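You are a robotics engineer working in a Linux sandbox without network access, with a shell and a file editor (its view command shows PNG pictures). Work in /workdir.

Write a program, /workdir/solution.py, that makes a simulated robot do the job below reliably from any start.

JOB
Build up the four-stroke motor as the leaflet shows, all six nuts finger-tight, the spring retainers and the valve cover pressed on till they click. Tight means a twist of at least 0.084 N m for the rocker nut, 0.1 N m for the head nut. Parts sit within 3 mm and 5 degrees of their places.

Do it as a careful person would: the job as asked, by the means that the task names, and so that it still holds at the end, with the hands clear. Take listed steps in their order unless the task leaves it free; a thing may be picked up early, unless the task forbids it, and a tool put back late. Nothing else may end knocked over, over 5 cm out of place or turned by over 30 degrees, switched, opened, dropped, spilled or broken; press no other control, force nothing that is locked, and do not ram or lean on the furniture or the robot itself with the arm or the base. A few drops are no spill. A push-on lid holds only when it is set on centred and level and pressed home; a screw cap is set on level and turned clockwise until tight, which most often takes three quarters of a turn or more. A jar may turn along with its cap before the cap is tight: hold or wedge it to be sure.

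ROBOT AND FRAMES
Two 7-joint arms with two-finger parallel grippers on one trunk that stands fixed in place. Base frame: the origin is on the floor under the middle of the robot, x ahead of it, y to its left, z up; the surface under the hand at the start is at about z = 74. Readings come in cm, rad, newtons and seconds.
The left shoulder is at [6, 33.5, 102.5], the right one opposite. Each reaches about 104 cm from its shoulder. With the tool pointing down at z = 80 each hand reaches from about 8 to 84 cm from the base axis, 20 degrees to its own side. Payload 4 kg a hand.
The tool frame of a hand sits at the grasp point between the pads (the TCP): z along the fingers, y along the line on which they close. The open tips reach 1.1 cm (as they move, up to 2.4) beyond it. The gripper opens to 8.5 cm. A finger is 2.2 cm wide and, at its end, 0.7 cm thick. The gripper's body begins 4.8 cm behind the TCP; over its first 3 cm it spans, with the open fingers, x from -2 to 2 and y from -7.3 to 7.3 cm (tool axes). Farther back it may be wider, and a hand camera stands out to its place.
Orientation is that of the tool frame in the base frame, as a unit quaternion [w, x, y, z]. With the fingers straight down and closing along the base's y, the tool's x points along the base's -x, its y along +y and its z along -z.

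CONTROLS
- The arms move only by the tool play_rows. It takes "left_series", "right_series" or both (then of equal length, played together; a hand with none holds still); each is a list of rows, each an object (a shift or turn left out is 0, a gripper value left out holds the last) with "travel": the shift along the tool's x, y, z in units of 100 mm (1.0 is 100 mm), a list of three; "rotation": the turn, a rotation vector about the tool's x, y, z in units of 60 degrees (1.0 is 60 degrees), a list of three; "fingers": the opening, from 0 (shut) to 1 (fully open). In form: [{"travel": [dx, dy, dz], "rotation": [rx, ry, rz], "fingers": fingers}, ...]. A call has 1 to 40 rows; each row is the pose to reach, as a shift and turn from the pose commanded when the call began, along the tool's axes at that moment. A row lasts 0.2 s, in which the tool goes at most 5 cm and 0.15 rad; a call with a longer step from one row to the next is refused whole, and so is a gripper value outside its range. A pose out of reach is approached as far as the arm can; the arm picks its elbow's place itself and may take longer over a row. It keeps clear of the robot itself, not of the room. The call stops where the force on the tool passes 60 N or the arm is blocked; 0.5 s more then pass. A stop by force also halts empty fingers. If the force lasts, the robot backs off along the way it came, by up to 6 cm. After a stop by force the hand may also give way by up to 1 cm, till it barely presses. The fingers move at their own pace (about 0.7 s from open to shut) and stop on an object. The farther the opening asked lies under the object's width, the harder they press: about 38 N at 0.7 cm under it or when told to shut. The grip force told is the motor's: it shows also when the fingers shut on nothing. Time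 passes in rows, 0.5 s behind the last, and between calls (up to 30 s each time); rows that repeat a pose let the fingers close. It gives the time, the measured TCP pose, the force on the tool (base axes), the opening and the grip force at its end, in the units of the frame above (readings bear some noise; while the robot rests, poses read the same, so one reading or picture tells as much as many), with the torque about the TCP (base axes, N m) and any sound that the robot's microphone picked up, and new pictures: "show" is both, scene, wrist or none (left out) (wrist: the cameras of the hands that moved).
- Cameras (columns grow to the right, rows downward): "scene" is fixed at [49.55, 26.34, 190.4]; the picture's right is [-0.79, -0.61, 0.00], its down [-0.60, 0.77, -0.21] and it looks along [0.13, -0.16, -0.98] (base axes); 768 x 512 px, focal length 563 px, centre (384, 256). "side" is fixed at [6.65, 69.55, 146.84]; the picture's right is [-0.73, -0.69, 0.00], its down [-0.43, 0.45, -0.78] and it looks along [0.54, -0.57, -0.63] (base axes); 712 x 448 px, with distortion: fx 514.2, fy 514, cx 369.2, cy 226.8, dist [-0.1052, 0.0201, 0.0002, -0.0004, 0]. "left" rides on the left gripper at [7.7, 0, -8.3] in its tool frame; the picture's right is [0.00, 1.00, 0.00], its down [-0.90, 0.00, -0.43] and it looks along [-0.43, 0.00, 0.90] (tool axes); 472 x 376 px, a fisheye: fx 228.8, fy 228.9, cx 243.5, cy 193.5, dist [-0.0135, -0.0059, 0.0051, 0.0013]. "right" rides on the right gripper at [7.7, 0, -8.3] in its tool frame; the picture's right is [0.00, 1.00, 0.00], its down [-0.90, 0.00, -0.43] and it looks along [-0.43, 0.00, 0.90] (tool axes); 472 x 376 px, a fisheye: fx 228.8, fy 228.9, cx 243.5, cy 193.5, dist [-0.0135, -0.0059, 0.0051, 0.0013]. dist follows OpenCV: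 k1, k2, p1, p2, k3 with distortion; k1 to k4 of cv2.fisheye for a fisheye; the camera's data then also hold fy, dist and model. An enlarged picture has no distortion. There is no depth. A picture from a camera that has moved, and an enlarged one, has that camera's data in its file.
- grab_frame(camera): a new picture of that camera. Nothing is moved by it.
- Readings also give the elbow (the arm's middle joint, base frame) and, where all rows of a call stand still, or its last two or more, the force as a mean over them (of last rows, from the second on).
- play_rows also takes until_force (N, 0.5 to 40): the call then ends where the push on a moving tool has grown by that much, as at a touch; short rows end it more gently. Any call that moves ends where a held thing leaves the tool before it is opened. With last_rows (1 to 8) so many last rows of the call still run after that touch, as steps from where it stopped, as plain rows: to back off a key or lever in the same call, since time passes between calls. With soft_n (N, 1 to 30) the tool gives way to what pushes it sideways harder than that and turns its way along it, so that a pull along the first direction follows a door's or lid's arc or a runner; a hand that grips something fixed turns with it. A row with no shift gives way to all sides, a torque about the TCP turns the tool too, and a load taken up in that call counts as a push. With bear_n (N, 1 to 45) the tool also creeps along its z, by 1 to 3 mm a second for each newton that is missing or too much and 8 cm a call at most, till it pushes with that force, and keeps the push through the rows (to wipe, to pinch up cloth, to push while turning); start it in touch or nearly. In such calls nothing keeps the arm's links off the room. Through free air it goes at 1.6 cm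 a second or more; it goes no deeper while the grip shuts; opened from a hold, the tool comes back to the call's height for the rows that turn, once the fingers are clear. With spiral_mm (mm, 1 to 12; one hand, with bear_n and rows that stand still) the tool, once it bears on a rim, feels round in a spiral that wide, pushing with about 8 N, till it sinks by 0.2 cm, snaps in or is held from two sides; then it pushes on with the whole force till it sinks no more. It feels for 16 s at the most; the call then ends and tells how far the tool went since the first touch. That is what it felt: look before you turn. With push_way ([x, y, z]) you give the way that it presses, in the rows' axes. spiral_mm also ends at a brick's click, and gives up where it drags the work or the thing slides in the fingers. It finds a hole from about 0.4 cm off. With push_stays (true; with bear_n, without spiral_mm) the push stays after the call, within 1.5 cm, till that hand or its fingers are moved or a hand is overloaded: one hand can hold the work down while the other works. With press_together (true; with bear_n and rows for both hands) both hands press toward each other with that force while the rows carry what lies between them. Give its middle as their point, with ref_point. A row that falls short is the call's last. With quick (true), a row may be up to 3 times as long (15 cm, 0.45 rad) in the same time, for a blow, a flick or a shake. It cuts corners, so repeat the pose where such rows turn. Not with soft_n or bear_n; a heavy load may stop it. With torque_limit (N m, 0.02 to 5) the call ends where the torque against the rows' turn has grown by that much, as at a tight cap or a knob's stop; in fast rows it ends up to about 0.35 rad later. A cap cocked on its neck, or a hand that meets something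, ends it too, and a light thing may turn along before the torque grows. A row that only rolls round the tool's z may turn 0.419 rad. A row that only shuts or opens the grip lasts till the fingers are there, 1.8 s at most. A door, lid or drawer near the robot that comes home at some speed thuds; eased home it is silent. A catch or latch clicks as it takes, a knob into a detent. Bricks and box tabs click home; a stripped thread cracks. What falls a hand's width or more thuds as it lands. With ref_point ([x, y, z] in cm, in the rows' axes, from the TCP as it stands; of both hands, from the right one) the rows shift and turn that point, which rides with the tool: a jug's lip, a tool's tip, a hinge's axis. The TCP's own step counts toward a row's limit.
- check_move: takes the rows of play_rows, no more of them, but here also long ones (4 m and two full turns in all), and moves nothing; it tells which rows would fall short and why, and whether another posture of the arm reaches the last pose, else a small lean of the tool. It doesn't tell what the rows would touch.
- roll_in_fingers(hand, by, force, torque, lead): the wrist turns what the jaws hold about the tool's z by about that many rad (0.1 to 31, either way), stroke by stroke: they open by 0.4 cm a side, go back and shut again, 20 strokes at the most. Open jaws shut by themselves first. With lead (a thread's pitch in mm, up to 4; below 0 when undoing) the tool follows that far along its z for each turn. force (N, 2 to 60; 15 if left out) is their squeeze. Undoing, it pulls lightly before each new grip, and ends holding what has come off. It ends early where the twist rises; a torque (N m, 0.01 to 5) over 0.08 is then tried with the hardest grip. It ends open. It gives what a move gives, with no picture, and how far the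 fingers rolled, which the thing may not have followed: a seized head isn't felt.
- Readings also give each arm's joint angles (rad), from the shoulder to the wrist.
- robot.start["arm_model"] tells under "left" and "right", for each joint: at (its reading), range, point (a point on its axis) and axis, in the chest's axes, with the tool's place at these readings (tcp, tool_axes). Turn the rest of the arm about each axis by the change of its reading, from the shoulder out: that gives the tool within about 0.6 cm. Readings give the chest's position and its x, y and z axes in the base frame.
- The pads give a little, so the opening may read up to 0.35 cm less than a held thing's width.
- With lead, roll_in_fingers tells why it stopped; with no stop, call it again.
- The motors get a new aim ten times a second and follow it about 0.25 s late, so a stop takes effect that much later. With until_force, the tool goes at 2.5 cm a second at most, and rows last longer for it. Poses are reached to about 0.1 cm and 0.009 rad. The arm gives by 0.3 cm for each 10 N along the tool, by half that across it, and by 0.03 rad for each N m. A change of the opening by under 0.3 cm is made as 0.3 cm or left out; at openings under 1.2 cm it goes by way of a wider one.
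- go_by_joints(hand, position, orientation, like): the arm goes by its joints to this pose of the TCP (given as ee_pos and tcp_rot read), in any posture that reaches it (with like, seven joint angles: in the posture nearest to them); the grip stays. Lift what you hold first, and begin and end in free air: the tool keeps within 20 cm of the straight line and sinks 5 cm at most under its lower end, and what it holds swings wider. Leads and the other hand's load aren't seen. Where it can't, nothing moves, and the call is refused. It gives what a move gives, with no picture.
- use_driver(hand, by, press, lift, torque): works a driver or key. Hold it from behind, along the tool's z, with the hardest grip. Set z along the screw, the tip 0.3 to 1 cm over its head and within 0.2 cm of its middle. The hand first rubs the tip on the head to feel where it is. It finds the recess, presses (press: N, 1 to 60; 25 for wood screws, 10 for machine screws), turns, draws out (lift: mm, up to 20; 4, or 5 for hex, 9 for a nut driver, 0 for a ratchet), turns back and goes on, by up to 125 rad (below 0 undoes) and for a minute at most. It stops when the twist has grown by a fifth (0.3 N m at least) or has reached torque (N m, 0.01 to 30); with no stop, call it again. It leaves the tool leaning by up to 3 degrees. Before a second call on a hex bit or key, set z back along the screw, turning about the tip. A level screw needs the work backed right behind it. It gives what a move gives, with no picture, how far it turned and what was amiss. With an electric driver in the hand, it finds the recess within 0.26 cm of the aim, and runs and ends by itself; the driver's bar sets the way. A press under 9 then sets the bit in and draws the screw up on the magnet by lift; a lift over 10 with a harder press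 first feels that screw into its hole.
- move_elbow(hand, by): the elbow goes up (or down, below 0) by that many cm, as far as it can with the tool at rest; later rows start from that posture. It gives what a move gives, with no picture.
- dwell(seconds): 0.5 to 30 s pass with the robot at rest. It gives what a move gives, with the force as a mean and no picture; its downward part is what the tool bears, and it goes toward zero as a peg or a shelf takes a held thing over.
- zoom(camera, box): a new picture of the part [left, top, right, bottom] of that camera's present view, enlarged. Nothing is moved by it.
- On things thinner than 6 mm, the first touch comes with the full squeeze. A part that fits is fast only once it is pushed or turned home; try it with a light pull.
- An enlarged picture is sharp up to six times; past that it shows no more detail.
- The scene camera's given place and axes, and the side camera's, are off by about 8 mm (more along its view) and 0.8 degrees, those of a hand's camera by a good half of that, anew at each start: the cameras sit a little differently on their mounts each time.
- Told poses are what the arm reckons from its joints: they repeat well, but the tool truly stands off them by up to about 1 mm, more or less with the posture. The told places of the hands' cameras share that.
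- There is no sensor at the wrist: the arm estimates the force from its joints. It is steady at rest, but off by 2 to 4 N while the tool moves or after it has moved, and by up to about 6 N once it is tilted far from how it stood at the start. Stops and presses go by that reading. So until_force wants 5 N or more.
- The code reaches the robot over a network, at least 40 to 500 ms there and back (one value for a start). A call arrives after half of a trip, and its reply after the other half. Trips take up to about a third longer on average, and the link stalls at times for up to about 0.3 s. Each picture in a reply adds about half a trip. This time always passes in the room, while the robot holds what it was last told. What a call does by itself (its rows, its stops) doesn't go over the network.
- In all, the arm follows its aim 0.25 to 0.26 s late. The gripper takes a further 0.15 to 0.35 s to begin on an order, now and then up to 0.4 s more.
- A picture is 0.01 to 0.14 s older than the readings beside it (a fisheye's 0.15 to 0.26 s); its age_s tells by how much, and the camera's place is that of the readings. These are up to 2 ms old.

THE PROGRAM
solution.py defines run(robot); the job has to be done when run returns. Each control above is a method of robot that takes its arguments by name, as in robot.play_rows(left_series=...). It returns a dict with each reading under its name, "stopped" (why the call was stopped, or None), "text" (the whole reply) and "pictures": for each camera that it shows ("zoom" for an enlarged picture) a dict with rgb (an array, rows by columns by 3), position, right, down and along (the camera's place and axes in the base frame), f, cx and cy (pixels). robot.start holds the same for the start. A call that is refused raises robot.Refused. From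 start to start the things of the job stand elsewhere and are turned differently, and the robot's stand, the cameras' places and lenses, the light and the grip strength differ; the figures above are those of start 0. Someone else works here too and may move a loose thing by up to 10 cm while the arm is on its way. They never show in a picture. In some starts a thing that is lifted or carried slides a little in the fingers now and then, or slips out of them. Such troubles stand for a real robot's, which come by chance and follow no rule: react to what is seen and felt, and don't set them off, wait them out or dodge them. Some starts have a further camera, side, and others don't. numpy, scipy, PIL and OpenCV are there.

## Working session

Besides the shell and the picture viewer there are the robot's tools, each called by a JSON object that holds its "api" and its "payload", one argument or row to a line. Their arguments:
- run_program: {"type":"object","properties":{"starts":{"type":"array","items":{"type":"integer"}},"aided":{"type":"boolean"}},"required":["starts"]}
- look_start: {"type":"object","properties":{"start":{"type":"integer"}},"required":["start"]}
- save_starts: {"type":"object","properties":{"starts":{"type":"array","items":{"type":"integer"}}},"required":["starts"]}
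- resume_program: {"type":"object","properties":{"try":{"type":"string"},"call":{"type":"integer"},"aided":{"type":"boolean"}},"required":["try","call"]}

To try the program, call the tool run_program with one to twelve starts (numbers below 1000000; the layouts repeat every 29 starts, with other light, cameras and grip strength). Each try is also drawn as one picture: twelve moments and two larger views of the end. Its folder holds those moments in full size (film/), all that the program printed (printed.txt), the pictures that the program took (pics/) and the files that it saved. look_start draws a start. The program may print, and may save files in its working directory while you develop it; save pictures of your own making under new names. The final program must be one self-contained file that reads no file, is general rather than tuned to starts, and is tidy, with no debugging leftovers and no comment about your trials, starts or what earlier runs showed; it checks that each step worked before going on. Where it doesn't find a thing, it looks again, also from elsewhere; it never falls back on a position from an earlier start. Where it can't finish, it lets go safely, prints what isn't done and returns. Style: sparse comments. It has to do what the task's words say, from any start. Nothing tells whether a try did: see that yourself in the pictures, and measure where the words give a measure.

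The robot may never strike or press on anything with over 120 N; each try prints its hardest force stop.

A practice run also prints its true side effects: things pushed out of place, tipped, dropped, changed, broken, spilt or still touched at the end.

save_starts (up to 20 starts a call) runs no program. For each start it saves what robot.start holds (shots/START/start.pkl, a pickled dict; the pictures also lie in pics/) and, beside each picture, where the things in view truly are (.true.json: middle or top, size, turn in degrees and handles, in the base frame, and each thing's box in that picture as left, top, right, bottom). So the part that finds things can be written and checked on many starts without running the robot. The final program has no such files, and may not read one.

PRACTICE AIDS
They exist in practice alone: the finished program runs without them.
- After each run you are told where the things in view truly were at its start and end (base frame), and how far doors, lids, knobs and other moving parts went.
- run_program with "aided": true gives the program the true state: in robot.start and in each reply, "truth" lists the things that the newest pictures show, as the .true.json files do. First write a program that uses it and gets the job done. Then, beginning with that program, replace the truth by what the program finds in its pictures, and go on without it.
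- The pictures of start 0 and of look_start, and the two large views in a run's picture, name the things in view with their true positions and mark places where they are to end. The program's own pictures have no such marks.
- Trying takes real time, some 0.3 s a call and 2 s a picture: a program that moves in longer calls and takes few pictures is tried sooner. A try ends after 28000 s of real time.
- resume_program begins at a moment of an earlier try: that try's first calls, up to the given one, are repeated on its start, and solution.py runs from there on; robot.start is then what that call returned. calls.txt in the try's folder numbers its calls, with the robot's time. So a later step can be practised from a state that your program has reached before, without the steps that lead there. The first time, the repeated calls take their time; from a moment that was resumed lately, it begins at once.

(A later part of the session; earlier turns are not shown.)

```bash
cd /workdir && cat src/50_plan.py src/40_terrain.py src/27_detect.py
```

```text
# ---------------------------------------------------------------- choosing an arm and a hold

SLANTS = (0, 2, 4, 6, 7.5, 9, 12, 16, 20, 25, 30, 35, 40, 45, 50)
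CRAMPED = vec(np.inf, 6.0, 2.5, 1.0, 0.3, 0.0)


@dataclass
class Plan:
    """Grasp is the tool's pose in the frame of the part as it lies, hold is that pose once it is held."""
    cost: float
    risk: float
    arm: Arm
    grip: Grip
    opening: float
    grasp: Pose
    hold: Pose
    start: Pose
    goal: Pose
    is_final: bool
    is_rough: bool


def slant(pose):
    return np.degrees(np.arccos(np.clip(np.abs(pose.R[..., 2, 2]), 0, 1)))


def is_upright(pose):
    return pose.R[2, 2] > 0.9


def alike(pose, period):
    """The poses in which the part would look the same."""
    if abs(pose.R[2, 2]) < 0.9:
        return [pose]
    return [pose @ flat(0, 0, 0, yaw) for yaw in np.arange(0, 2 * np.pi - 0.01, period or np.pi / 18)]


def holds(grip, start, goal):
    """Tool poses in the part's frame that keep the pads off the ground at the start and at the goal, and their costs."""
    offsets = np.array([(x, 0, z) for x in np.arange(-0.95, 0.96, 0.05) for z in np.arange(0.1, 1.21, 0.05)])
    bite = np.minimum(offsets[:, 2], 1.1 - np.abs(offsets[:, 0]))
    floors = [(start.R[2], TABLE + 0.1 - start.p[2]),
              (UP, grip.floor) if is_upright(goal) else (goal.R[2], TABLE + 0.1 - goal.p[2])]
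    angles = range(-180, 180, 5) if grip.turning else sorted({side * angle for angle in SLANTS for side in (-1, 1)})
    for flip, angle in itertools.product((0, np.pi), angles):
        R = grip.axes @ downward(flip, np.radians(angle))
        if any(R[:, 2] @ up > -0.5 or abs(R[:, 1] @ up) > 0.1 for up, _ in floors):
            continue
        tips = grip.centre + offsets @ R.T
        fits = np.all([tips @ up - 1.1 * abs(R[:, 0] @ up) > floor - 1e-3 for up, floor in floors], axis=0)
        merit = fits * (bite - 0.1 * np.abs(offsets[:, 0]) + 0.01 * offsets[:, 2])
        for i in {np.argmax(merit * (side * offsets[:, 0] > aside)) for side, aside in ((1, -1), (1, 0.57), (-1, 0.57))}:
            if merit[i] > 0.1:
                yield Pose(tips[i] - R[:, 2] * tip_depth(grip.width), R), 0.3 / bite[i] + 1.5 * (merit[i] < merit.max() - 1e-6)


def strain(arm, tools, rise, best_roll=0.0):
    """The cost of tool poses for the arm, which must also be able to rise from them."""
    span, bend, roll, _ = arm.posture(tools)
    cost = (slant(tools) / 18) ** 2 + 0.12 * np.maximum(0, span - 66) + 0.1 * (roll - best_roll) ** 2 + 2 * np.maximum(0, abs(bend - 1.2) - 0.5)
    return np.where(arm.reaches(tools) & arm.reaches(tools.raised(rise)) & (abs(roll) < 2.7), cost, np.inf)


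def tolerated(pose, grip):
    """The poses into which the closing pads may force a part that lies in this pose, and the risk of each."""
    across, centre = unit(np.cross(UP, pose.R @ grip.axes[:, 1])), pose(grip.centre)
    for skew, sway in itertools.product(range(-grip.skew, grip.skew + 1, 10), range(-grip.sway, grip.sway + 1, 6)):
        forced = pose.turned(about_z(np.radians(skew)) @ turn(np.radians(sway) * across), centre)
        yield forced, bool(skew) + (skew / 25) ** 2 + bool(sway) + 3 * (sway / max(grip.sway, 1)) ** 2


def cheapest(terrain, arm, tools, costs, width, target, limit):
    """The index of the best of the tool poses, and its cost for want of room and of a view of the target."""
    best, order = (limit, None, 0.0), np.argsort(costs)
    for batch in (order[:3], order[3:20], order[20:]):
        batch = batch[costs[batch] < best[0]]
        if len(batch):
            eyes = tools.pick(batch)(arm.mount.p)
            sight = eyes[:, None] + np.linspace(0, 0.8, 12)[:, None] * (target[batch] - eyes)[:, None]
            risks = CRAMPED[terrain.room(tools.pick(batch), width)] + 2.5 * (terrain.depth(sight, 2) > 0)
            for miss in terrain.misses:
                risks += 3 * (np.linalg.norm(tools.p[batch] - miss.p, axis=1) < 1.5) * (np.abs(tools.R[batch, :, 1] @ miss.R[:, 1]) > 0.96)
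            i = np.argmin(costs[batch] + risks)
            best = min(best, (costs[batch[i]] + risks[i], batch[i], risks[i]), key=lambda item: item[0])
    return best


def choose(arms, terrain, kind, starts, goals, step=None, rough=False):
    """The best way to take a part in one of the starts and bring it to one of the goals, or None.

    With a step, the goals are seats on the motor. Rough allows grasps that turn or tip the part.
    """
    options, ends = [], stack(goals)
    for grip in kind.grips:
        if grip.turning == (is_upright(starts[0]) and is_upright(goals[0])):
            continue
        ways = [(start, *way) for start in starts for way in (tolerated(start, grip) if rough else [(start, 0.0)])]
        begins, risks = stack([forced for _, forced, _ in ways]), vec(*(risk for _, _, risk in ways))
        opening = grip.width + grip.gap + 0.4 * bool(rough and grip.skew)
        for (hold, cost), arm in itertools.product(holds(grip, starts[0], goals[0]), arms):
            if (step or kind in (GASKET, HEAD)) and slant(goals[0] @ hold) > grip.slant + 0.5:
                continue
            tools = begins @ hold
            tools = tools.raised(np.maximum(0, TABLE + 0.08 - tools(finger_shape(round(opening, 1)).corners)[..., 2].min(axis=1)))
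            cost += 4 * (kind is ROD and abs(unit(hold(arm.mount.p) - 5.5 * UP)[2]) > 0.96)
            taking = cost + risks + strain(arm, tools, 4.0 if kind is ROD else 2.0)
            giving = strain(arm, ends @ hold, *((step.rise, -2.0 * bool(step.pitch)) if step else (2.0,)))
            options.append((taking.min() + giving.min(), arm, grip, opening, hold, ways, begins, tools, taking, giving))
    plan, limit = None, np.inf
    for bound, arm, grip, opening, hold, ways, begins, tools, taking, giving in sorted(options, key=lambda option: option[0]):
        if bound >= limit:
            break
        first, i, risk = cheapest(terrain, arm, tools, taking, opening, begins(kind.shape.centre), limit - giving.min())
        if i is not None:
            second, j, _ = cheapest(terrain, arm, ends @ hold, giving, grip.width + 0.6, ends(kind.shape.centre), limit - first)
            if j is not None:
                start, limit = ways[i][0], first + second
                plan = Plan(limit, risk + ways[i][2], arm, grip, opening, start.inv() @ tools.pick(i), hold, start, goals[j], bool(step), rough)
    return plan


def choose_rake(arms, terrain, part):
    """A stroke of the shut fingers that sweeps a part into the open: the arm, its first pose and its way. Or None."""
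    tall = cv2.distanceTransform(np.uint8(terrain.layers[0] < 500), cv2.DIST_L2, 3) * CELL
    points, fingers = part.pose(part.kind.shape.skin[::5]) - part.centre, finger_shape(0.0).skin
    fingers = fingers[fingers[:, 2] > -1.5]

    def ease(spot):
        far = min(norm((spot - arm.shoulder)[:2]) for arm in arms)
        gaps = [tall[tuple(((spot[:2] - CORNER) / CELL).astype(int))]] + [norm((spot - ball)[:2]) - BALL_RADIUS for ball in terrain.balls]
        return min(*gaps, 9) - 0.4 * max(0, far - 68)

    strokes = [(ease(part.centre + length * way) - ease(part.centre), length, way)
               for way in level(ring(1, 72), 0) @ about_z(np.pi / 72) for length in (3, 5, 7, 9, 11, 13)
               if terrain.height(part.centre + 0.8 * points + np.arange(0, length + 1)[:, None, None] * way).max() < TABLE + 0.1]
    for _, length, way in sorted((stroke for stroke in strokes if stroke[0] > 0.3), key=lambda stroke: 0.15 * stroke[1] - stroke[0]):
        tools = []
        for flip, tilt, sway in itertools.product((-1, 1), range(-12, 13, 4), range(-15, 36, 5)):
            R = turn(np.radians(sway) * np.cross(UP, way)) @ downward(heading(way) + flip * np.pi / 2, np.radians(tilt))
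            tips = fingers @ R.T
            lift = TABLE + 0.12 - tips[:, 2].min() - part.centre[2]
            lead = (tips[tips[:, 2] + lift < points[:, 2].max()] @ way).max() + 0.35 - (points @ way).min()
            middle = np.cross(UP, way) * (R[:, 2] * tip_depth(0) @ np.cross(UP, way))
            tools += [Pose(part.centre + lift * UP - lead * way - middle + aside * np.cross(UP, way), R) for aside in (0, -0.45, 0.45)]
        tools = stack(tools)
        costs = np.array([strain(arm, tools, 2.0) + strain(arm, tools.moved(length * way), 2.0) for arm in arms]) + np.tile((0, 1, 1), len(tools.p) // 3)
        left, room = np.flatnonzero(np.isfinite(costs.min(axis=0))), 9
        for along in np.linspace(0, length + 0.35, int(length / 1.5) + 2):
            room = np.minimum(room, terrain.room(tools.pick(left).moved(along * way), 0))
            left, room = left[room > 0], room[room > 0]
        if len(left):
            i = left[np.argmin(costs.min(axis=0)[left] + CRAMPED[room])]
            return arms[costs[:, i].argmin()], tools.pick(i), (length + 0.35) * way
    return None


# ---------------------------------------------------------------- what stands in the way

CORNER, EXTENT, CELL = vec(20, -76), vec(90, 156), 0.1
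MARGINS = (0.0, 0.1, 0.3, 0.6, 1.0, 1.6)
CEILING, TRAY_HEIGHT = 29.0, 3.0


def clutter_map(views, parts):
    """Heights of all that is neither table nor one of the parts: what is left once the rays to bare wood are cut out."""
    cell, states, fixtures = 3 * CELL, [], [part for part in parts if part.kind in (BALL, LEAFLET)]
    for view in views:
        odd = np.uint8(view.mask("foreign") & ~view.cover([part.body for part in parts], 0.45))
        odd = cv2.morphologyEx(cv2.morphologyEx(odd, cv2.MORPH_OPEN, np.ones((5, 5))), cv2.MORPH_CLOSE, np.ones((13, 13)))
        unseen = view.cover([view.hand] + [part.body for part in fixtures], 0.5) | (view.rgb.max(axis=2) == 0)
        states.append((1 + odd) * ~unseen)
    top = np.zeros((EXTENT / cell).round().astype(int), np.float32)
    solid = np.ones(top.shape, bool)
    for height in [*np.arange(0.5, 4, 0.5), *np.arange(4, CEILING + 0.1)]:
        clear, seen = np.zeros((2, *top.shape), np.uint8)
        for view, state in zip(views, states):
            first, right, below = view.pixel(level(CORNER + cell * vec((0.5, 0.5), (0.5, 1.5), (1.5, 0.5)), TABLE + height))
            layer = cv2.warpAffine(state, np.column_stack([right - first, below - first, first]), top.shape[::-1],
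                                   flags=cv2.INTER_NEAREST | cv2.WARP_INVERSE_MAP)
            clear |= layer == 1
            seen += layer == 2
        spread = ndimage.binary_dilation(solid, iterations=2) & (seen > 1) & (3 < height < 14)
        solid = (solid & ((seen > 0) | (height > 0.5)) | spread) & (clear == 0)
        top[solid] = height + 0.5
    if len(fixtures) == BALL.count + LEAFLET.count:
        back = int((min(part.pose.p[0] for part in fixtures) - 4 - CORNER[0]) / cell)
        top[back:] = np.minimum(top[back:], TRAY_HEIGHT)
    return cv2.morphologyEx(top, cv2.MORPH_OPEN, np.ones((3, 3)))


class Terrain:
    """Heights over the table, as they are and widened by each of the margins. Misses: tool poses that came to nothing."""

    def __init__(self, clutter, parts, misses):
        self.misses, self.balls = misses, [part.pose.p for part in parts if part.kind is BALL]
        height = np.int16(100 * clutter).repeat(3, axis=0).repeat(3, axis=1)
        bodies = [part.pose(body) for part in parts if part.kind is not BALL for body in part.kind.shape.bodies]
        drawn = np.zeros_like(height)
        for body in sorted(bodies, key=lambda body: body[:, 2].max()):
            outline = cv2.convexHull(np.int32(((body[:, :2] - CORNER) / CELL - 0.5)[:, ::-1] * 16))
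            cv2.fillConvexPoly(drawn, outline, 100 * float(body[:, 2].max() - TABLE), shift=4)
        height = np.maximum(height, drawn)
        self.layers = [height]
        for i in range(1, round(MARGINS[-1] / CELL) + 1):
            height = cv2.dilate(height, cv2.getStructuringElement((cv2.MORPH_RECT, cv2.MORPH_CROSS)[i % 2], (3, 3)))
            if np.isclose(MARGINS, i * CELL).any():
                self.layers.append(height)

    def height(self, points, layer=0):
        cells = np.clip((points[..., :2] - CORNER) / CELL, 0, vec(*self.layers[0].shape) - 1).astype(int)
        return self.layers[layer][cells[..., 0], cells[..., 1]] / 100 + TABLE

    def depth(self, points, layer):
        """How far the points would have to rise to be clear. Low down, there is room under a ball."""
        depth = self.height(points, layer) - points[..., 2]
        for centre in self.balls:
            x, y, z = np.moveaxis(points - centre, -1, 0)
            half = np.sqrt(np.maximum(0, (BALL_RADIUS + 0.2 + MARGINS[layer]) ** 2 - x * x - y * y))
            depth = np.where((half > 0) & (z + 4 > -half), np.maximum(depth, half - z), depth)
        return depth.max(axis=-1)

    def room(self, tools, width):
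        """The number of margins that the hand keeps in each of these poses; 0 where it touches."""
        fingers, wrist = finger_shape(round(width, 1)).skin, wrist_points()
        room, left = np.zeros(len(tools.p), int), np.arange(len(tools.p))
        for layer in range(len(MARGINS) - 1):
            for stride in (23, 5, 1):
                for points, margin, gap in ((wrist, min(layer + 2, len(MARGINS) - 1), 0.3), (fingers, layer, 0.04)):
                    batches = np.array_split(left, len(left) * len(points) // stride // 100000 + 1)
                    left = np.concatenate([batch[self.depth(tools.pick(batch)(points[::stride]), margin) < -gap] for batch in batches])
            room[left] += 1
        return room

    def in_the_open(self, shape, pose):
        """The pose, moved to a bare place that both arms reach with ease, in all its turns."""
        distance = cv2.distanceTransform(np.uint8(self.layers[0] == 0), cv2.DIST_L2, 3) * CELL
        spots = np.array([(x, y) for x in np.arange(36, 55, 2.0) for y in np.arange(-28, 29, 2.0)])
        room = distance[tuple(((spots - CORNER) / CELL).astype(int).T)] - shape.radius
        spot = spots[np.argmax(np.minimum(room, 7) - 0.08 * np.linalg.norm(spots - (47, 0), axis=1))]
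        pose = pose.moved(vec(*(spot - pose(shape.centre)[:2]), 0))
        return [pose.turned(about_z(yaw), vec(*spot, 0)) for yaw in np.arange(24) * np.pi / 12]


ON_TABLE = vec(0.5, 0.5, 0.01, 0.002, 0.002, 0.2)


def spots(view, kind, taken):
    """Places on the table where a patch of the kind's colour and size lies amid wood, with their merit."""
    height = TABLE + kind.resting(kind.laid_out)(kind.shape.centre)[2]
    r = kind.size * view.f / (view.pose.p[2] - height)
    shrink = max(1, int(r / 4))

    def blurred(mask, sigma):
        return ndimage.gaussian_filter(cv2.blur(np.float32(mask), (shrink, shrink))[::shrink, ::shrink], sigma * r / shrink)

    patch = blurred(view.mask(kind.colour) & ~taken, 0.6)
    merit = patch * blurred(view.mask("wood") & ~taken, 1.6) / (blurred(~taken, 1.6) + 0.01)
    merit *= np.minimum(1, blurred(view.mask("crisp") & ~taken, 1.0) * r / 4)
    peaks = np.argwhere((patch == ndimage.maximum_filter(patch, int(2 * r / shrink) + 1)) & (merit > 0.08))
    inner = [np.clip(np.min([u, v, len(patch) - v, patch.shape[1] - u]) * shrink / r, 0.3, 1) for v, u in peaks]
    return [(merit[v, u] * share, view.on_level(vec(u, v) * shrink, height)) for (v, u), share in zip(peaks, inner)]


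def rating(view, part, screens):
    """How well edges and colour bear the part out in this view, from 0 to 1."""
    if part.kind is ROD:
        return agreement(view, *part.body, screens)[0]
    inside, hidden = view.cover([part.body]), view.cover(screens, 0.1)
    around = view.cover([part.body], 0.8) & ~view.cover([part.body], 0.3) & ~hidden
    colour = view.mask(part.kind.colour)
    share, halo = (colour[mask].sum() / (mask.sum() + 1) for mask in (inside & ~hidden, around))
    return agreement(view, *part.body, screens)[0] * np.interp(share, (0, 0.3), (0.55, 1)) * (1 - 0.7 * halo)


def in_sight(view, part, screens):
    whole = len(part.kind.shape.outline(part.pose.inv()(view.pose.p))[0])
    return len(visible(view, *part.body, screens)[0]) / whole


def judge(part, views, screens):
    """Refines the part's pose on all views that show it, and rates it."""
    shares = np.array([in_sight(view, part, screens + [view.hand]) for view in views])
    best = [i for i in np.argsort(-shares)[:3] if shares[i] > max(0.3, 0.6 * shares.max())]
    sights = [(views[i], part.kind.shape, screens + [views[i].hand]) for i in best]
    if sights:
        part.pose = fit(sights, part.pose, ON_TABLE, reach=0.3)
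        own = [Part(part.kind, fit([sight], part.pose, vec(0.2, 0.2, 0.02, 0, 0, 0.01), reach=0.25)) for sight in sights]
        ratings = [rating(view, seen, hiding) for seen, (view, _, hiding) in zip(own, sights)]
        part.quality = float((np.mean(ratings) + max(ratings)) / 2 * min(1, 0.3 + shares.max()))
    return part


def candidates(views, kind, known, fallen=False):
    """All that might be a part of this kind on the table, apart from what is known."""
    screens = [part.body for part in known]
    offers = [(merit, spot, view) for view in views for merit, spot in spots(view, kind, view.cover(screens + [view.hand], 0.12))]
    grain, tried, found = np.clip(0.03 * kind.shape.radius, 0.07, 0.2), [], []
    for _, spot, view in sorted(offers, key=lambda offer: -offer[0]):
        if len(tried) >= (24 if kind in LARGE else 3 * kind.count + 8) or kind in LARGE and any(part.quality > 0.6 for part in found):
            break
        if spot[0] > 95 or any(norm(spot - other) < 0.3 * kind.size + 0.3 for other in tried):
            continue
        tried.append(spot)
        near = [part.body for part in known if norm(part.centre - spot) < part.kind.shape.radius + kind.shape.radius + 6]
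        showing = [v for v in views if v.shows(v.pixel(spot), -50)]
        for attitude in (kind.laid_out,) + kind.fallen * fallen:
            best = search(view, kind.shape, kind.guesses(spot, attitude, grain), 0.4 + 0.6 * kind.size, grain, near + [view.hand])
            best = [pose for score, pose in best if score > 0.07]
            turned_round = [pose for pose in best if norm(rotvec(pose.R.T @ best[0].R)) > 1.2]
            found += [judge(Part(kind, pose), showing, near) for pose in best[:1] + turned_round[:1]]
    return found


def best_outline(views, kind, guesses, slack):
    """The guess whose outline is best matched in all the views; a list of one or none."""
    def merit(pose):
        scores, counts = np.array([agreement(view, kind.shape, pose, [view.hand]) for view in views]).T
        return scores @ counts / (counts.sum() + 50)

    fits = [fit([(view, kind.shape, [view.hand]) for view in views], pose, slack, reach=0.9) for pose in guesses]
    return [Part(kind, pose, 1.0) for pose in sorted(fits, key=merit)[-1:] if merit(pose) > 0.2]


def find_ball(views):
    grid = [Pose((x, y, TABLE + 10.4)) for x in (83, 89) for y in np.arange(-42, 43, 6)]
    offers = [offer for view in views for pose in grid if view.shows(view.pixel(pose.p), -40)
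              for offer in search(view, BALL.shape, [pose], 3.5, 0.25, [view.hand])]
    return best_outline(views, BALL, [pose for _, pose in sorted(offers, key=lambda offer: -offer[0])[:4]], vec(1, 1, 0.3, 0, 0, 0))


def find_leaflets(views):
    """Each shows as a long, straight edge with wood before it and paper behind it."""
    feet = np.stack(np.meshgrid(np.arange(72, 88, 0.1), np.arange(-90, 80, 0.5), TABLE + 0.2, indexing="ij"), axis=-1)[:, :, 0]
    total, count = np.zeros((2, *feet.shape[:2]))
    for view in views:
        foreign, pixels = 100 * np.float32(view.mask("foreign"))[..., None], view.pixel(feet)
        before, behind = (view.sample(foreign, view.pixel(feet + shift))[..., 0] for shift in (-EX, vec(2, 0, 3.5)))
        total += view.shows(pixels) * (behind - 2 * before - 0.55 - view.sample(view.trend, pixels)[..., 0])
        count += view.shows(pixels)
    merit, found = ndimage.uniform_filter1d(total / np.maximum(count, 1), 84, axis=1, mode="constant"), []
    for _ in range(LEAFLET.count):
        i, j = np.unravel_index(merit.argmax(), merit.shape)
        merit[:, max(0, j - 84):j + 84] = -9
        near = [view for view in views if abs(view.pose.p[1] - feet[i, j, 1]) < 50]
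        guesses = [Pose(feet[i, j] + vec(0, y, -0.2)) for y in np.arange(-10.5, 11, 1.5)]
        found += best_outline(near, LEAFLET, guesses, vec(0.3, 1, 0, 0, 0, 0.002)) if near else []
    return found


def overlap(a, b):
    return any(p.kind.shape.hides(p.pose.inv()([q.centre - 3 * UP]), p.pose.inv()(q.centre + 4 * UP), 0.2)[0] for p, q in ((a, b), (b, a)))


def detect(views, wanted, known, doubts=(), fallen=False):
    """The best candidates for the wanted kinds; a kind is listed as often as it is wanted."""
    wanted, found = list(wanted), []
    for group in ([BLOCK], [HEAD], [GASKET], [COVER], [PLATE], [HOLDER, PEG_STAND], SMALL + (ROD,) * fallen):
        offers = [part for kind in group if kind in wanted for part in candidates(views, kind, known + found, fallen)]
        for part in offers:
            part.quality -= 0.12 * sum(other.kind is part.kind and norm(other.centre - part.centre) < 1 for other in doubts)
        for part in sorted(offers, key=lambda part: -part.quality):
            if part.kind in wanted and part.quality > 0.25 and not any(overlap(part, other) for other in known + found):
                wanted.remove(part.kind)
                found.append(part)
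    return found
```

```bash
cd /workdir && cat src/30_arm.py src/17_kinds.py
```

```text
# ---------------------------------------------------------------- one arm

UPPER, FORE, HAND = 42.1, 31.4, 31.0
SPAN = 73.2
ELBOW_UP = [-0.55, 0.35, -0.5, 1.6, 0.15, 1.3, 1.5]
Posture = namedtuple("Posture", "span bend roll lean")


def camera_pose(picture):
    axes = np.array([picture["right"], picture["down"], picture["along"]], float).T
    return Pose(picture["position"], turn(rotvec(axes)))


def between(a, b, stride=4.5, swing=0.14):
    """Poses that lead from a to b, a row apart."""
    spin = rotvec(a.R.T @ b.R)
    n = int(max(1, np.ceil(norm(b.p - a.p) / stride), np.ceil(norm(spin) / swing)))
    return [Pose(a.p + (b.p - a.p) * i / n, a.R @ turn(spin * i / n)) for i in range(1, n + 1)]


def lean(pose):
    """The turn that takes a tool from straight down to this pose's slant."""
    return rotvec(tipping(-UP, pose.R[:, 2]))


def mount_error(views):
    """How the camera sits off its given place, from pictures of the pads at several openings."""
    tool, camera = views[0].tool, views[0].pose
    sights = [(view, pads_shape(round(view.width, 2)), ()) for view in views]
    guesses = [tool.moved(depth * camera.R[:, 2]) for depth in np.linspace(-1.5, 1.5, 7)]
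    fits = []
    for _, pads in search(views[1], sights[1][1], guesses, 1.4, 0.04) + search(views[2], sights[2][1], guesses, 1.4, 0.04):
        for reach in (0.35, 0.2):
            pads = fit(sights, pads, vec(0.4, 0.4, 0.5, 0.008, 0.008, 0.008), reach=reach, pivot=tool.inv()(camera.p), prior=tool)
        fits.append((np.mean([agreement(view, shape, pads)[0] for view, shape, _ in sights]), pads))
    quality, pads = max(fits, key=lambda item: item[0])
    return quality, camera.inv() @ tool @ pads.inv() @ camera


class Arm:
    def __init__(self, robot, side):
        self.robot, self.side = robot, side
        self.sign = 1 if side == "left" else -1
        self.load, self.dropped, self.clicks = None, None, 0
        first, second = robot.start["arm_model"][side]["point"][:2]
        self.shoulder = vec(*first[:2], second[2]) + robot.start["chest position"]
        self.note(robot.start)
        self.lens = robot.start["pictures"][side]
        self.mount = self.pose.inv() @ camera_pose(self.lens)
        self.mount_error = Pose()
        self.home = Pose((40, 46 * self.sign, 106), downward(np.pi))

    def note(self, reply, aim=None):
        def reading(name):
            return np.array(reply[f"{self.side}_{name}"], float)

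        self.pose = Pose(reading("ee_pos"), Rotation.from_quat(np.roll(reading("tcp_rot"), -1)).as_matrix())
        self.joints, self.width = reading("joint angles"), float(reading("grip_width"))
        self.text, self.stopped = reply["text"], reply["stopped"]
        self.aim = aim if aim and "is now the measured" not in self.text and self.is_at(aim, 1.5) else self.pose
        self.clicks += bool(re.search("heard:.*(snap|click)", self.text))
        if "left the tool" in (self.stopped or ""):
            self.stopped = None
            if self.load:
                self.dropped, self.load = self.load, None
                raise Trouble(f"the {self.dropped.part.kind.name} slipped out")

    def is_at(self, pose, within=0.3):
        return norm(pose.p - self.pose.p) < within and norm(rotvec(pose.R.T @ self.pose.R)) < 0.04

    @property
    def is_tangled(self):
        return bool(np.abs(self.joints[:6:2]).max() > 2.2 or self.joints[1] < 0)

    def posture(self, pose):
        """With the elbow up: the shoulder's distance from the wrist, the wrist's bend and roll, and the upper arm's lean."""
        x, y, z = np.moveaxis(pose.R, -1, 0)
        out = pose.p - HAND * z - self.shoulder
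        span = np.linalg.norm(out, axis=-1, keepdims=True)
        along = np.minimum((UPPER ** 2 - FORE ** 2 + span ** 2) / (2 * span), UPPER - 0.1)
        elbow = out * along / span + unit(UP - out * out[..., 2:] / span ** 2) * np.sqrt(UPPER ** 2 - along ** 2)
        forearm = unit(out - elbow)
        hinge = np.cross(forearm, z)
        bend = np.arccos(dot(forearm, z)) * np.sign(dot(hinge, np.cross(UP, out)))
        return Posture(span[..., 0], bend, np.arctan2(-dot(hinge, x), -dot(hinge, y)), dot(elbow, unit(out * (1, 1, 0))) / UPPER)

    def reaches(self, pose):
        posture = self.posture(pose)
        return (34 < posture.span) & (posture.span <= SPAN) & (0.3 < posture.bend) & (posture.bend < 1.93) & (posture.lean > 0.08)

    def within_reach(self, pose, pivot=None):
        """The pose, leant to or from the shoulder about the pivot as far as the arm's joints ask for."""
        if self.reaches(pose):
            return pose
        pivot = pose.p if pivot is None else pivot
        turns = turn(np.outer(np.outer(np.arange(0, 1, 0.005), (1, -1)), unit(np.cross(pose.p - self.shoulder, UP))))
        leant = Pose(pivot + turns @ (pose.p - pivot), turns @ pose.R)
        return leant.pick(np.argmax(self.reaches(leant)))

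    def route(self, *corners, fineness=1):
        """Poses from corner to corner; the hand turns the way round that the wrist allows."""
        def yaw(pose):
            plain = heading(-(turn(lean(pose)).T @ pose.R)[:, 0])
            rough = np.pi + heading(pose.p - self.shoulder) - self.posture(pose).roll
            return rough + wrap(plain - rough)

        path = []
        for a, b in zip(corners, corners[1:]):
            (lean_a, lean_b), (yaw_a, yaw_b) = map(lean, (a, b)), map(yaw, (a, b))
            n = fineness * int(np.ceil(max(0.1, norm(b.p - a.p) / 4.0, np.hypot(norm(lean_b - lean_a), yaw_b - yaw_a) / 0.13)))
            path += [Pose(a.p + t * (b.p - a.p), turn(lean_a + t * (lean_b - lean_a)) @ downward(yaw_a + t * (yaw_b - yaw_a)))
                     for t in np.arange(1, n + 1) / n]
        return path

    def play(self, path, width=None, **options):
        grip = {} if width is None else {"fingers": float(np.clip(width / 8.5, 0, 1))}
        rows = [{"travel": (step.p / 10).tolist(), "rotation": (rotvec(step.R) * 3 / np.pi).tolist(), **grip}
                for step in (self.aim.inv() @ pose for pose in path)]
        reply = self.robot.play_rows(**{f"{self.side}_series": rows}, **options)
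        self.note(reply, None if reply["stopped"] or "bear_n" in options else path[-1])

    def settle(self):
        for _ in range(5):
            before = self.pose
            self.note(self.robot.dwell(seconds=0.5), self.aim)
            if norm(self.pose.p - before.p) < 0.06:
                break
        if not self.is_at(self.aim, 0.12):
            self.aim = Pose(self.pose.p, self.aim.R)

    def follow(self, path, width=None):
        """Plays a path of any length, and takes it up again where the arm lags behind."""
        goal, stalls = path[-1], 0
        while stalls < 3:
            self.play((path + [goal])[:40], width)
            if self.stopped:
                break
            if self.aim is goal:
                return
            gaps = [norm(pose.p - self.aim.p) + 10 * norm(rotvec(pose.R.T @ self.aim.R)) for pose in path[:40]]
            reached = int(np.argmin(gaps))
            stalls += reached < 38
            path = between(self.aim, path[reached])[:-1] + path[reached:]
        raise Trouble(f"the {self.side} arm did not get through")

    def move(self, pose, width=None, stride=4.5):
        self.follow(between(self.aim, pose, stride), width)

    def fingers(self, width):
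        self.play([self.aim], width)

    def feel(self, pose, stride, force=6):
        """Goes toward the pose, and tells whether it met something on the way."""
        way = unit(pose.p - self.aim.p)
        for attempt in range(8):
            start, aim, path = self.pose, self.aim, between(self.aim, pose, stride)
            self.play(path[:40], until_force=force)
            if "on the row's line" in self.text:
                self.aim = Pose(aim.p + way * ((self.pose.p - aim.p) @ way), pose.R)
            if self.stopped and attempt and (self.pose.p - start.p) @ way < 0.1:
                return True
            if not self.stopped and len(path) <= 40:
                break
        return bool((pose.p - self.pose.p) @ way > 0.13)

    def roll_left(self):
        """How much farther the wrist can turn clockwise."""
        return 2.6 - self.posture(self.aim).roll

    def twist(self, path, torque):
        """Turns along the path till the torque has grown by that much; gives the angle that it made."""
        yaws = np.unwrap([pose.yaw for pose in [self.aim] + path])
        self.play(path, torque_limit=torque)
        return yaws[0] - yaws[1 + np.argmin([norm(rotvec(pose.R.T @ self.pose.R)) for pose in path])]

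    def unfold(self, pose):
        """Goes by the joints into the elbow-up posture."""
        quaternion = np.roll(Rotation.from_matrix(pose.R).as_quat(), 1).tolist()
        self.note(self.robot.go_by_joints(hand=self.side, position=pose.p.tolist(), orientation=quaternion, like=ELBOW_UP), pose)

    def pixel(self, points):
        """Where points show in the hand camera's wide picture."""
        local = (self.pose @ self.mount @ self.mount_error).inv()(points)
        side = np.linalg.norm(local[:, :2], axis=1) + 1e-9
        angle = np.arctan2(side, local[:, 2])
        bent = angle * np.polyval([*self.lens["dist"][::-1], 1], angle ** 2)
        return local[:, :2] * (bent / side)[:, None] * (self.lens["f"], self.lens["fy"]) + (self.lens["cx"], self.lens["cy"])

    def zoom(self, points):
        """An enlarged picture that takes in these points."""
        pixels, size = self.pixel(np.array(points, float)), vec(*self.lens["rgb"].shape[1::-1])
        low = np.clip(np.floor(pixels.min(axis=0)), 0, size - 24)
        high = np.clip(np.ceil(pixels.max(axis=0)), low + 24, size)
        picture = self.robot.zoom(camera=self.side, box=[int(v) for v in (*low, *high)])["pictures"]["zoom"]
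        return View(picture["rgb"], camera_pose(picture) @ self.mount_error, picture["f"],
                    (picture["cx"] - 0.5, picture["cy"] - 0.5), self.pose, self.width)

    def look(self, centre, radius):
        axes = (self.pose @ self.mount).R.T[:2]
        return self.zoom(centre + radius * np.vstack([axes, -axes]))

    def overview(self, x, y, half):
        """A sharp picture of a square of the table."""
        centre, cross = vec(x, y, TABLE), (half / 2 + 1) * np.array([EX, -EX, EY, -EY])
        return merge([self.zoom(centre + half / 2 * vec(dx, dy, 0) + cross) for dx, dy in ((-1, -1), (-1, 1), (1, 1), (1, -1))], centre, half)

    def calibrate(self):
        self.mount_error, views = Pose(), []
        self.settle()
        for width in (8.5, 5.0, 2.0):
            self.fingers(width)
            y = width / 2 + 1.2
            views.append(self.zoom(self.pose([(1.1, y, -2.8), (1.1, -y, -2.8), (-1.1, 0, -2.6), (1.1, 0, 3.2)])))
        quality, self.mount_error = mount_error(views)
        return quality > 0.7


# ---------------------------------------------------------------- the parts

UPRIGHT = Pose()
ON_ITS_SIDE = ALONG_X


@dataclass(eq=False)
class Grip:
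    """Where the pads take a part. They close along the y of its axes and stay above the floor.

    Slant is the most that the hand may lean at the seat. Skew and sway are how far the pads may
    be turned or tipped against the part when it is only moved aside. Angles in degrees.
    """
    centre: tuple
    axes: np.ndarray
    width: float
    floor: float
    slant: float = -1
    pinch: float = 0.8
    gap: float = 1.0
    skew: float = 0
    sway: float = 0
    turning: bool = False


@dataclass(eq=False)
class Kind:
    name: str
    count: int
    colour: str
    size: float
    shape: Shape
    period: float = 2 * np.pi
    grips: tuple = ()
    laid_out: Pose = UPRIGHT
    fallen: tuple = ()

    def resting(self, attitude):
        """The pose over the table's origin in which it rests in that attitude."""
        corners = attitude(self.shape.corners)
        middle = attitude(self.shape.centre)
        return attitude.moved(vec(-middle[0], -middle[1], attitude.p[2] - corners[:, 2].min()))

    def guesses(self, spot, attitude, grain):
        period = self.period if abs(attitude.R[2, 2]) > 0.9 else 2 * np.pi
        yaws = np.linspace(0, period, max(1, int(period * self.shape.radius / grain / 2.2)), endpoint=False)
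        return [flat(spot[0], spot[1], TABLE, yaw) @ self.resting(attitude) for yaw in yaws]


@dataclass(eq=False)
class Part:
    kind: Kind
    pose: Pose
    quality: float = 0.0
    mounted: bool = False
    shifted: bool = False

    @property
    def body(self):
        return self.kind.shape, self.pose

    @property
    def centre(self):
        return self.pose(self.kind.shape.centre)


ALONG, ACROSS, ENDWAYS = np.eye(3), about_z(np.pi / 2), turn(np.pi / 2 * EX)
BLOCK = Kind("block", 1, "grey", 8.5, block_shape())
HOLDER = Kind("rod holder", 1, "pale", 3.0, Shape(0.2).prism(oblong(-3.9, 3.9, -1.8, 1.8), 0, 3.6), np.pi)
GASKET_STAND = Kind("gasket stand", 1, "pale", 5.0, Shape(0.2).prism(oblong(-4.5, 4.5, -4.5, 4.5), -1.6, -0.4))
PEG_STAND = Kind("peg stand", 1, "pale", 2.2, Shape(0.2).prism(oblong(-2.2, 2.2, -2.2, 2.2), 0, 1.2).peg(0, 0, 0.6, 1.2, 3.0), np.pi / 2)
BALL = Kind("ball", 1, "foreign", 9.5, ball_shape(BALL_RADIUS), 0)
LEAFLET = Kind("leaflet", 2, "foreign", 21.0, leaflet_shape())
GASKET = Kind("gasket", 1, "green", 6.0, gasket_shape(), laid_out=UPRIGHT.raised(1.6), fallen=(UPRIGHT,), grips=(
    Grip((0, 3.14, 0.1), ALONG, 3.9, -0.3, 9, pinch=0.4, gap=0.9),
    *(Grip((x, -1.3, 0.1), ACROSS, 3.82, -0.3, 9, pinch=0.4, gap=0.9) for x in (-4.38, 4.38))))
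HEAD = Kind("head", 1, "grey", 6.5, head_shape(), grips=(
    Grip((0, 0.3, 3.8), ALONG, 2.8, 3.2, 4, gap=1.4),
    Grip((0, 0.3, 4.0), ACROSS, 5.4, 3.6, 12)))
HEAD_NUT = Kind("head nut", 4, "grey", 0.85, head_nut_shape(), np.pi / 3, fallen=(ON_ITS_SIDE, UPSIDE_DOWN), grips=(
    Grip((0, 0, 1.2), ACROSS, 1.3, 0.7, 6, pinch=0.3, gap=1.1, skew=30, sway=24),
    Grip((0, 0, 1.0), ALONG, 1.5, 0.15, pinch=0.5, skew=30, sway=12, turning=True)))
PLATE = Kind("guide plate", 1, "brass", 2.7, plate_shape(), grips=(
    Grip((0, 0.75, 1.15), ALONG, 0.3, 0.5, 20, gap=1.3, skew=30, sway=12),))
ROD = Kind("push rod", 2, "grey", 1.4, rod_shape(), 0, fallen=(ON_ITS_SIDE,), grips=(
    Grip((0, 0, 10.55), ALONG, 0.6, 9.6, 45, gap=1.6),
    Grip((0, 0, 10.0), ALONG, 0.6, 8.8, 55, gap=1.4, turning=True)))
SPRING = Kind("spring", 2, "blue", 1.1, Shape(0.1).peg(0, 0, 1.0, 0, 2.4).hole(0, 0, 0.72, 0, 2.4), 0, fallen=(ON_ITS_SIDE,), grips=(
    Grip((0, 0, 1.85), ALONG, 2.0, 1.3, 16, pinch=0.3, sway=24),
    Grip((0, 0, 1.5), ALONG, 2.0, 0.15, pinch=0.3, skew=20, sway=12, turning=True)))
RETAINER = Kind("retainer", 2, "brass", 1.05, retainer_shape(), 0, fallen=(UPSIDE_DOWN,), grips=(
    Grip((0, 0, 0.4), ALONG, 2.1, 0.2, 9),
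    Grip((0, 0, 0.55), ALONG, 2.1, 0.1),
    Grip((0, 0, 0.4), ALONG, 2.1, 0.1, turning=True)))
ROCKER = Kind("rocker", 2, "grey", 1.9, rocker_shape(), np.pi, fallen=(ON_ITS_SIDE, UPSIDE_DOWN), grips=(
    Grip((0, 0, 0.75), ACROSS, 1.7, 0.2, 20, skew=20, sway=18),
    *(Grip((0, 0, 0.45), ALONG, 6.4, 0.1, turning=turning) for turning in (False, True))))
ROCKER_NUT = Kind("rocker nut", 2, "brass", 0.9, rocker_nut_shape(), np.pi / 3, laid_out=ON_ITS_SIDE, fallen=(UPRIGHT, UPSIDE_DOWN), grips=(
    Grip((0, 0, 1.55), ACROSS, 1.3, 1.12, 6, pinch=0.3, gap=1.1, skew=30, sway=18),
    Grip((0, 0, 1.43), ALONG, 1.5, 0.15, pinch=0.5, skew=30, sway=12, turning=True),
    Grip((0, 0, 0.95), ENDWAYS, 1.89, 0.15, pinch=0.5, skew=30, sway=18, turning=True)))
COVER = Kind("cover", 1, "red", 4.8, cover_shape(), np.pi, grips=(
    Grip((0, 0, 6.9), ACROSS, 2.4, 6.35, 25, gap=1.4),))
LARGE, SMALL = (BLOCK, HEAD, GASKET, COVER, PLATE, HOLDER, PEG_STAND), (ROCKER, SPRING, RETAINER, ROCKER_NUT, HEAD_NUT)
```

```bash
cd /workdir && cat src/10_geom.py src/20_view.py src/25_fit.py
```

```text
"""Builds up the four-stroke motor with both arms, guided by the hand cameras. Lengths in cm."""
import itertools
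import re
from collections import namedtuple
from dataclasses import dataclass, field
from functools import cached_property, lru_cache

import cv2
import numpy as np
from scipy import ndimage
from scipy.spatial import ConvexHull
from scipy.spatial.transform import Rotation

TABLE = 74.0
EX, EY, UP = np.eye(3)


class Trouble(Exception):
    """A step did not work out."""


# ---------------------------------------------------------------- geometry

def vec(*values):
    return np.array(values, float)


def norm(v):
    return float(np.linalg.norm(v))


def unit(v):
    return v / (np.linalg.norm(v, axis=-1, keepdims=True) + 1e-12)


def dot(a, b):
    return np.sum(a * b, axis=-1)


def turn(rotvec):
    return Rotation.from_rotvec(rotvec).as_matrix()


def rotvec(R):
    return Rotation.from_matrix(R).as_rotvec()


def tipping(a, b):
    """The shortest turn that takes direction a to direction b."""
    axis = np.cross(a, b)
    return turn(unit(axis) * np.arctan2(norm(axis), a @ b))


def about_z(angle):
    c, s = np.cos(angle), np.sin(angle)
    return np.array([[c, -s, 0], [s, c, 0], [0, 0, 1]])


def wrap(angle, period=2 * np.pi):
    return (angle + period / 2) % period - period / 2


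def heading(v):
    return float(np.arctan2(v[1], v[0]))


class Pose:
    """A place and a turn, or a stack of them."""

    def __init__(self, p=(0, 0, 0), R=None):
        self.p = np.array(p, float)
        self.R = np.eye(3) if R is None else R

    def __matmul__(self, other):
        return Pose(self(other.p), self.R @ other.R)

    def __call__(self, points):
        points = np.asarray(points, float)
        return points @ self.R.swapaxes(-1, -2) + (self.p[..., None, :] if points.ndim > 1 else self.p)

    def pick(self, index):
        return Pose(self.p[index], self.R[index])

    def inv(self):
        return Pose(-self.R.T @ self.p, self.R.T)

    def moved(self, shift):
        return Pose(self.p + shift, self.R)

    def raised(self, height):
        return self.moved(np.multiply.outer(height, UP))

    def turned(self, R, centre=None):
        centre = self.p if centre is None else centre
        return Pose(centre + R @ (self.p - centre), R @ self.R)

    @property
    def yaw(self):
        return heading(self.R[:, 0])


def stack(poses):
    return Pose([pose.p for pose in poses], np.array([pose.R for pose in poses]))


def flat(x, y, z, yaw=0.0):
    return Pose((x, y, z), about_z(yaw))


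def downward(yaw, tilt=0.0):
    """Tool axes with the fingers down. At yaw 0 the camera is on the robot's side; tilt raises it."""
    return about_z(yaw) @ np.diag([-1.0, 1.0, -1.0]) @ turn(tilt * EY)


def tip_depth(width):
    return np.sqrt(5.75 ** 2 - (width / 2 - 0.57) ** 2) - 3.3


# ---------------------------------------------------------------- pictures

class View:
    """A pinhole picture with its camera's pose."""

    def __init__(self, rgb, pose, f, centre, tool=None, width=8.5):
        self.rgb, self.pose, self.f, self.centre = rgb, pose, f, np.array(centre, float)
        self.tool, self.width, self.size = tool, width, vec(*rgb.shape[1::-1])

    def pixel(self, points):
        local = (np.asarray(points, float) - self.pose.p) @ self.pose.R
        return self.f * local[..., :2] / np.maximum(local[..., 2:], 0.1) + self.centre

    def on_level(self, pixels, z):
        flat_ray = (np.asarray(pixels, float) - self.centre) / self.f
        ray = np.concatenate([flat_ray, np.ones_like(flat_ray[..., :1])], axis=-1) @ self.pose.R.T
        return self.pose.p + ray * (z - self.pose.p[2]) / np.minimum(ray[..., 2:], -1e-3)

    def shows(self, pixels, border=3):
        return np.all((pixels >= border) & (pixels <= self.size - 1 - border), axis=-1)

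    def scale(self, point):
        """Pixels to a cm at this point."""
        return self.f / np.maximum((point - self.pose.p) @ self.pose.R[:, 2], 0.1)

    def sideways(self, points, normals):
        """The way in which each point must move to shift its pixel along the normal."""
        local = (points - self.pose.p) @ self.pose.R
        return np.column_stack([normals, -np.sum(normals * local[:, :2], axis=1) / local[:, 2]]) @ self.pose.R.T

    @cached_property
    def smooth(self):
        """The picture, evened out, in hundredths."""
        return np.int16(cv2.GaussianBlur(100 * np.sqrt(self.rgb * np.float32(255)), (0, 0), 0.9))

    @cached_property
    def trend(self):
        """The run of the edges at each pixel, as a doubled angle, in hundredths."""
        gx, gy = (cv2.Sobel(self.smooth, cv2.CV_32F, dx, 1 - dx, scale=1 / 800) for dx in (1, 0))
        xx, yy, xy = (np.einsum("ijk,ijk->ij", a, b) for a, b in ((gx, gx), (gy, gy), (gx, gy)))
        doubled = np.dstack([xx - yy, 2 * xy]) / (xx + yy + 12)[..., None]
        return np.int16(np.round(100 * cv2.GaussianBlur(doubled, (0, 0), 0.8)))

    def tint(self):
        """Red over green and green over blue, as logarithms, taken from those of the table's wood."""
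        light = np.log(cv2.GaussianBlur(self.rgb.astype(np.float32), (0, 0), 1.2) + 6)
        tint = light[..., :2] - light[..., 1:]
        some = tint[::4, ::4].reshape(-1, 2)
        counts, reds, yellows = np.histogram2d(*some.T, bins=40, range=((0.1, 0.5), (0.15, 0.7)))
        i, j = np.unravel_index(ndimage.gaussian_filter(counts, 1.5).argmax(), counts.shape)
        wood = some[(np.abs(some - (reds[i], yellows[j])) < (0.06, 0.1)).all(axis=1)]
        return tint - (np.median(wood, axis=0) if len(wood) else np.float32((0.25, 0.35)))

    @cached_property
    def masks(self):
        red, green = cv2.split(self.tint())
        warm, yellow = red + green, green - red
        wood = ((np.abs(yellow) < 0.06) | (warm > 0.2) & (np.abs(yellow) < 0.14)) & (warm > -0.2)
        sigma = 0.25 * self.scale(self.on_level(self.size / 2, TABLE))
        local = cv2.GaussianBlur(np.clip(yellow, -0.06, 0.06), (0, 0), min(sigma, 12))
        pale = (local > 0.024) & (yellow < 0.14) & (np.abs(warm) < 0.25)
        light = cv2.GaussianBlur(self.rgb[..., 0], (0, 0), 1.2)
        dark, glaring = light < 0.3 * np.percentile(light[::4, ::4], 70), light > 235
        foreign = (warm < -0.3) & (green < -0.17) | (red > 0.45) | dark & (warm < -0.1) | (yellow > 0.2) & (warm > 0.1) & ~glaring
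        masks = {"grey": (yellow < -0.06) & (red < 0.15) & (warm > -0.8), "blue": (yellow < -0.18) & (warm < -0.65),
                 "brass": (yellow > 0.15) & (red > -0.35), "green": (yellow > 0.25) & (red < -0.35), "red": red > 0.45,
                 "pale": pale, "wood": wood, "foreign": foreign, "crisp": np.hypot(*cv2.split(self.trend)) > 65}
        return {name: np.packbits(mask, axis=1) for name, mask in masks.items()}

    def mask(self, name):
        return np.unpackbits(self.masks[name], axis=1, count=self.rgb.shape[1]).view(bool)

    def cover(self, things, margin=0.0):
        """The pixels that these (shape, pose) take up."""
        mask = np.zeros(self.rgb.shape[:2], np.uint8)
        for shape, pose in things:
            thickness = int(2 * margin * min(self.scale(pose(shape.centre)), 200))
            for body in shape.bodies:
                hull = cv2.convexHull(np.clip(self.pixel(pose(body)), -9000, 9000).round().astype(np.int32))
                cv2.fillConvexPoly(mask, hull, 1)
                if thickness:
                    cv2.polylines(mask, [hull], True, 1, thickness)
        return mask > 0

    @property
    def hand(self):
        return finger_shape(round(self.width, 1)), self.tool

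    @staticmethod
    def sample(image, pixels):
        shape = pixels.shape[:-1]
        u = pixels.reshape(-1, 2).astype(np.float32)
        count = len(u)
        u = np.pad(u, ((0, -count % 1024 if count else 1024), (0, 0))).reshape(-1, 1024, 2)
        out = cv2.remap(image, u[..., 0], u[..., 1], cv2.INTER_LINEAR, borderMode=cv2.BORDER_REPLICATE)
        return out.reshape(-1, image.shape[2])[:count].reshape(*shape, image.shape[2]) / np.float32(100)

    def project(self, points, tangents):
        pixels = self.pixel(points)
        along = unit(self.pixel(points + 0.01 * tangents) - pixels)
        return pixels, np.stack([-along[..., 1], along[..., 0]], axis=-1)

    def edge_offsets(self, pixels, normals, reach):
        """How far along each normal the best edge lies, and how strong it is."""
        steps = np.arange(-reach - 1.5, reach + 1.51, 0.5)
        profile = self.sample(self.smooth, pixels[:, None] + steps[:, None] * normals[:, None])
        slope = np.linalg.norm(profile[:, 3:] - profile[:, :-3], axis=2) / 1.5
        steps = steps[:-3] + 0.75
        inner = slope[:, 1:-1]
        peak = (inner >= slope[:, 2:]) & (inner > slope[:, :-2])
        merit = peak * np.sqrt(inner) * np.exp(-0.5 * (steps[1:-1] / reach) ** 2)
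        k, i = merit.argmax(axis=1) + 1, np.arange(len(pixels))
        a, b, c = slope[i, k - 1], slope[i, k], slope[i, k + 1]
        return steps[k] + 0.25 * (a - c) / np.minimum(a - 2 * b + c, -1e-6), b * (merit.max(axis=1) > 0)


def merge(tiles, centre, half):
    """One picture, looking straight down, from tiles that were taken at the same pose."""
    eye = tiles[0].pose.p
    f = float(np.mean([t.f for t in tiles]))
    per_cm = f / (eye[2] - TABLE)
    size = int(2 * half * per_cm)
    axes = np.column_stack([-EY, -EX, -UP])
    middle = size / 2 - per_cm * ((centre - eye) @ axes)[:2]
    whole = View(np.zeros((size, size, 3), np.uint8), Pose(eye, axes), f, middle, tiles[0].tool, tiles[0].width)
    corners = np.float32([(0, 0), (size, 0), (size, size), (0, size)])
    total, weight = np.zeros((size, size, 3), np.float32), np.zeros((size, size), np.float32)
    for tile in tiles:
        warp = cv2.getPerspectiveTransform(np.float32(tile.pixel(whole.on_level(corners, TABLE))), corners)
        inside = np.minimum.outer(*(np.minimum(np.arange(n), np.arange(n)[::-1]) for n in tile.rgb.shape[:2]))
        colour, share = (cv2.warpPerspective(np.float32(image), warp, (size, size))
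                         for image in (tile.rgb, np.clip((inside - 1) / 30, 0, 1) ** 2))
        both = (share > 0.05) & (weight > 0.05)
        if both.sum() > 200:
            colour *= np.median((total[both] / weight[both, None] + 1) / (colour[both] + 1), axis=0)
        total += colour * share[..., None]
        weight += share
    whole.rgb = np.uint8(np.minimum(total / np.maximum(weight, 1e-6)[..., None], 255))
    return whole


# ---------------------------------------------------------------- finding shapes in pictures

def visible(view, shape, pose, screens=(), most=2000):
    """The shape's edges that the view shows, as points, pixels and normals. Screens: (shape, pose) in the way."""
    points, tangents = shape.outline(pose.inv()(view.pose.p), most)
    points, tangents = pose(points), tangents @ pose.R.T
    pixels, normals = view.project(points, tangents)
    keep = view.shows(pixels) & (np.abs(np.sum(tangents * unit(points - view.pose.p), axis=1)) < 0.97)
    for other, place in screens:
        keep &= ~other.hides(place.inv()(points), place.inv()(view.pose.p), 0.04)
    return points[keep], pixels[keep], normals[keep]


def fit(sights, pose, slack, axes=np.eye(3), reach=0.4, pivot=None, prior=None):
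    """Draws a pose onto the edges of sights (view, shape, screens); slack is its likely error along and about the axes."""
    prior = prior or pose
    pivot = sights[0][1].centre if pivot is None else pivot
    stiffness = np.maximum(slack, 1e-4) ** -2.0
    finest = 2.5 / sights[0][0].scale(pose(sights[0][1].centre))
    for span in [*np.geomspace(max(reach, finest), finest, 5), finest]:
        centre, rows, offsets, weights = pose(pivot), [], [], []
        for view, shape, screens in sights:
            points, pixels, normals = visible(view, shape, pose, screens)
            found, strength = view.edge_offsets(pixels, normals, span * view.scale(pose(shape.centre)))
            way = view.sideways(points, normals)
            rows.append(np.hstack([way @ axes, np.cross(points - centre, way) @ axes]))
            offsets.append(found / view.scale(points))
            weights.append(strength / (strength + 3))
        rows, offsets, weights = map(np.concatenate, (rows, offsets, weights))
        drift = np.concatenate([(centre - prior(pivot)) @ axes, rotvec(pose.R @ prior.R.T) @ axes])
        step = np.zeros(6)
        for scale in span * vec(1, 0.6, 0.4, 0.4):
            w = weights / (1 + ((offsets - rows @ step) / scale) ** 2) ** 2 * 30 / (weights.sum() + 10) / (0.015 + span / 5) ** 2
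            step = np.linalg.solve(rows.T * w @ rows + np.diag(stiffness), rows.T @ (w * offsets) - stiffness * drift)
        pose = pose.turned(turn(axes @ step[3:]), centre).moved(axes @ step[:3])
    return pose


def agreement(view, shape, pose, screens=()):
    """How well the shape's edges are matched, from 0 to 1, and how many of them are in sight."""
    _, pixels, normals = visible(view, shape, pose, screens)
    if len(pixels) < 8:
        return 0.0, len(pixels)
    grain = max(1.0, 0.025 * view.scale(pose.p))
    bearing = normals @ (1, 1j)
    trend = view.sample(view.trend, pixels[:, None] + grain * vec(-1, 0, 1)[:, None] * normals[:, None]) @ (1, 1j)
    return float(np.mean((trend * bearing.conj()[:, None] ** 2).real.max(axis=1))), len(pixels)


def search(view, shape, poses, radius, grain, screens=(), pivot=None):
    """Slides each of the poses about within the radius; gives (score, pose), best first."""
    pivot = shape.centre if pivot is None else pivot
    per_cm = view.scale(poses[0](pivot))
    stride = max(1, int(grain * per_cm))
    trend = cv2.GaussianBlur(view.trend, (0, 0), 0.8 * np.sqrt(stride ** 2 - 0.9))[::stride, ::stride]
    trend = (trend / np.float32(100)).view(np.complex64)[..., 0]
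    n = int(np.ceil(radius * per_cm / stride))
    windows = np.lib.stride_tricks.sliding_window_view(np.pad(trend, n), (2 * n + 1, 2 * n + 1))
    found = []
    for pose in poses:
        _, pixels, normals = visible(view, shape, pose, screens, 300)
        if len(pixels) < 8:
            continue
        u, v = np.minimum(np.round(pixels / stride).astype(int), np.array(trend.shape[::-1]) - 1).T
        score = np.tensordot(np.complex64(normals @ (1, -1j)) ** 2, windows[v, u], 1).real / (len(pixels) + 20)
        shift = (np.array(np.unravel_index(score.argmax(), score.shape))[::-1] - n) * stride
        centre = pose(pivot)
        found.append((float(score.max()), pose.moved(view.on_level(view.pixel(centre) + shift, centre[2]) - centre)))
    return sorted(found, key=lambda item: -item[0])
```

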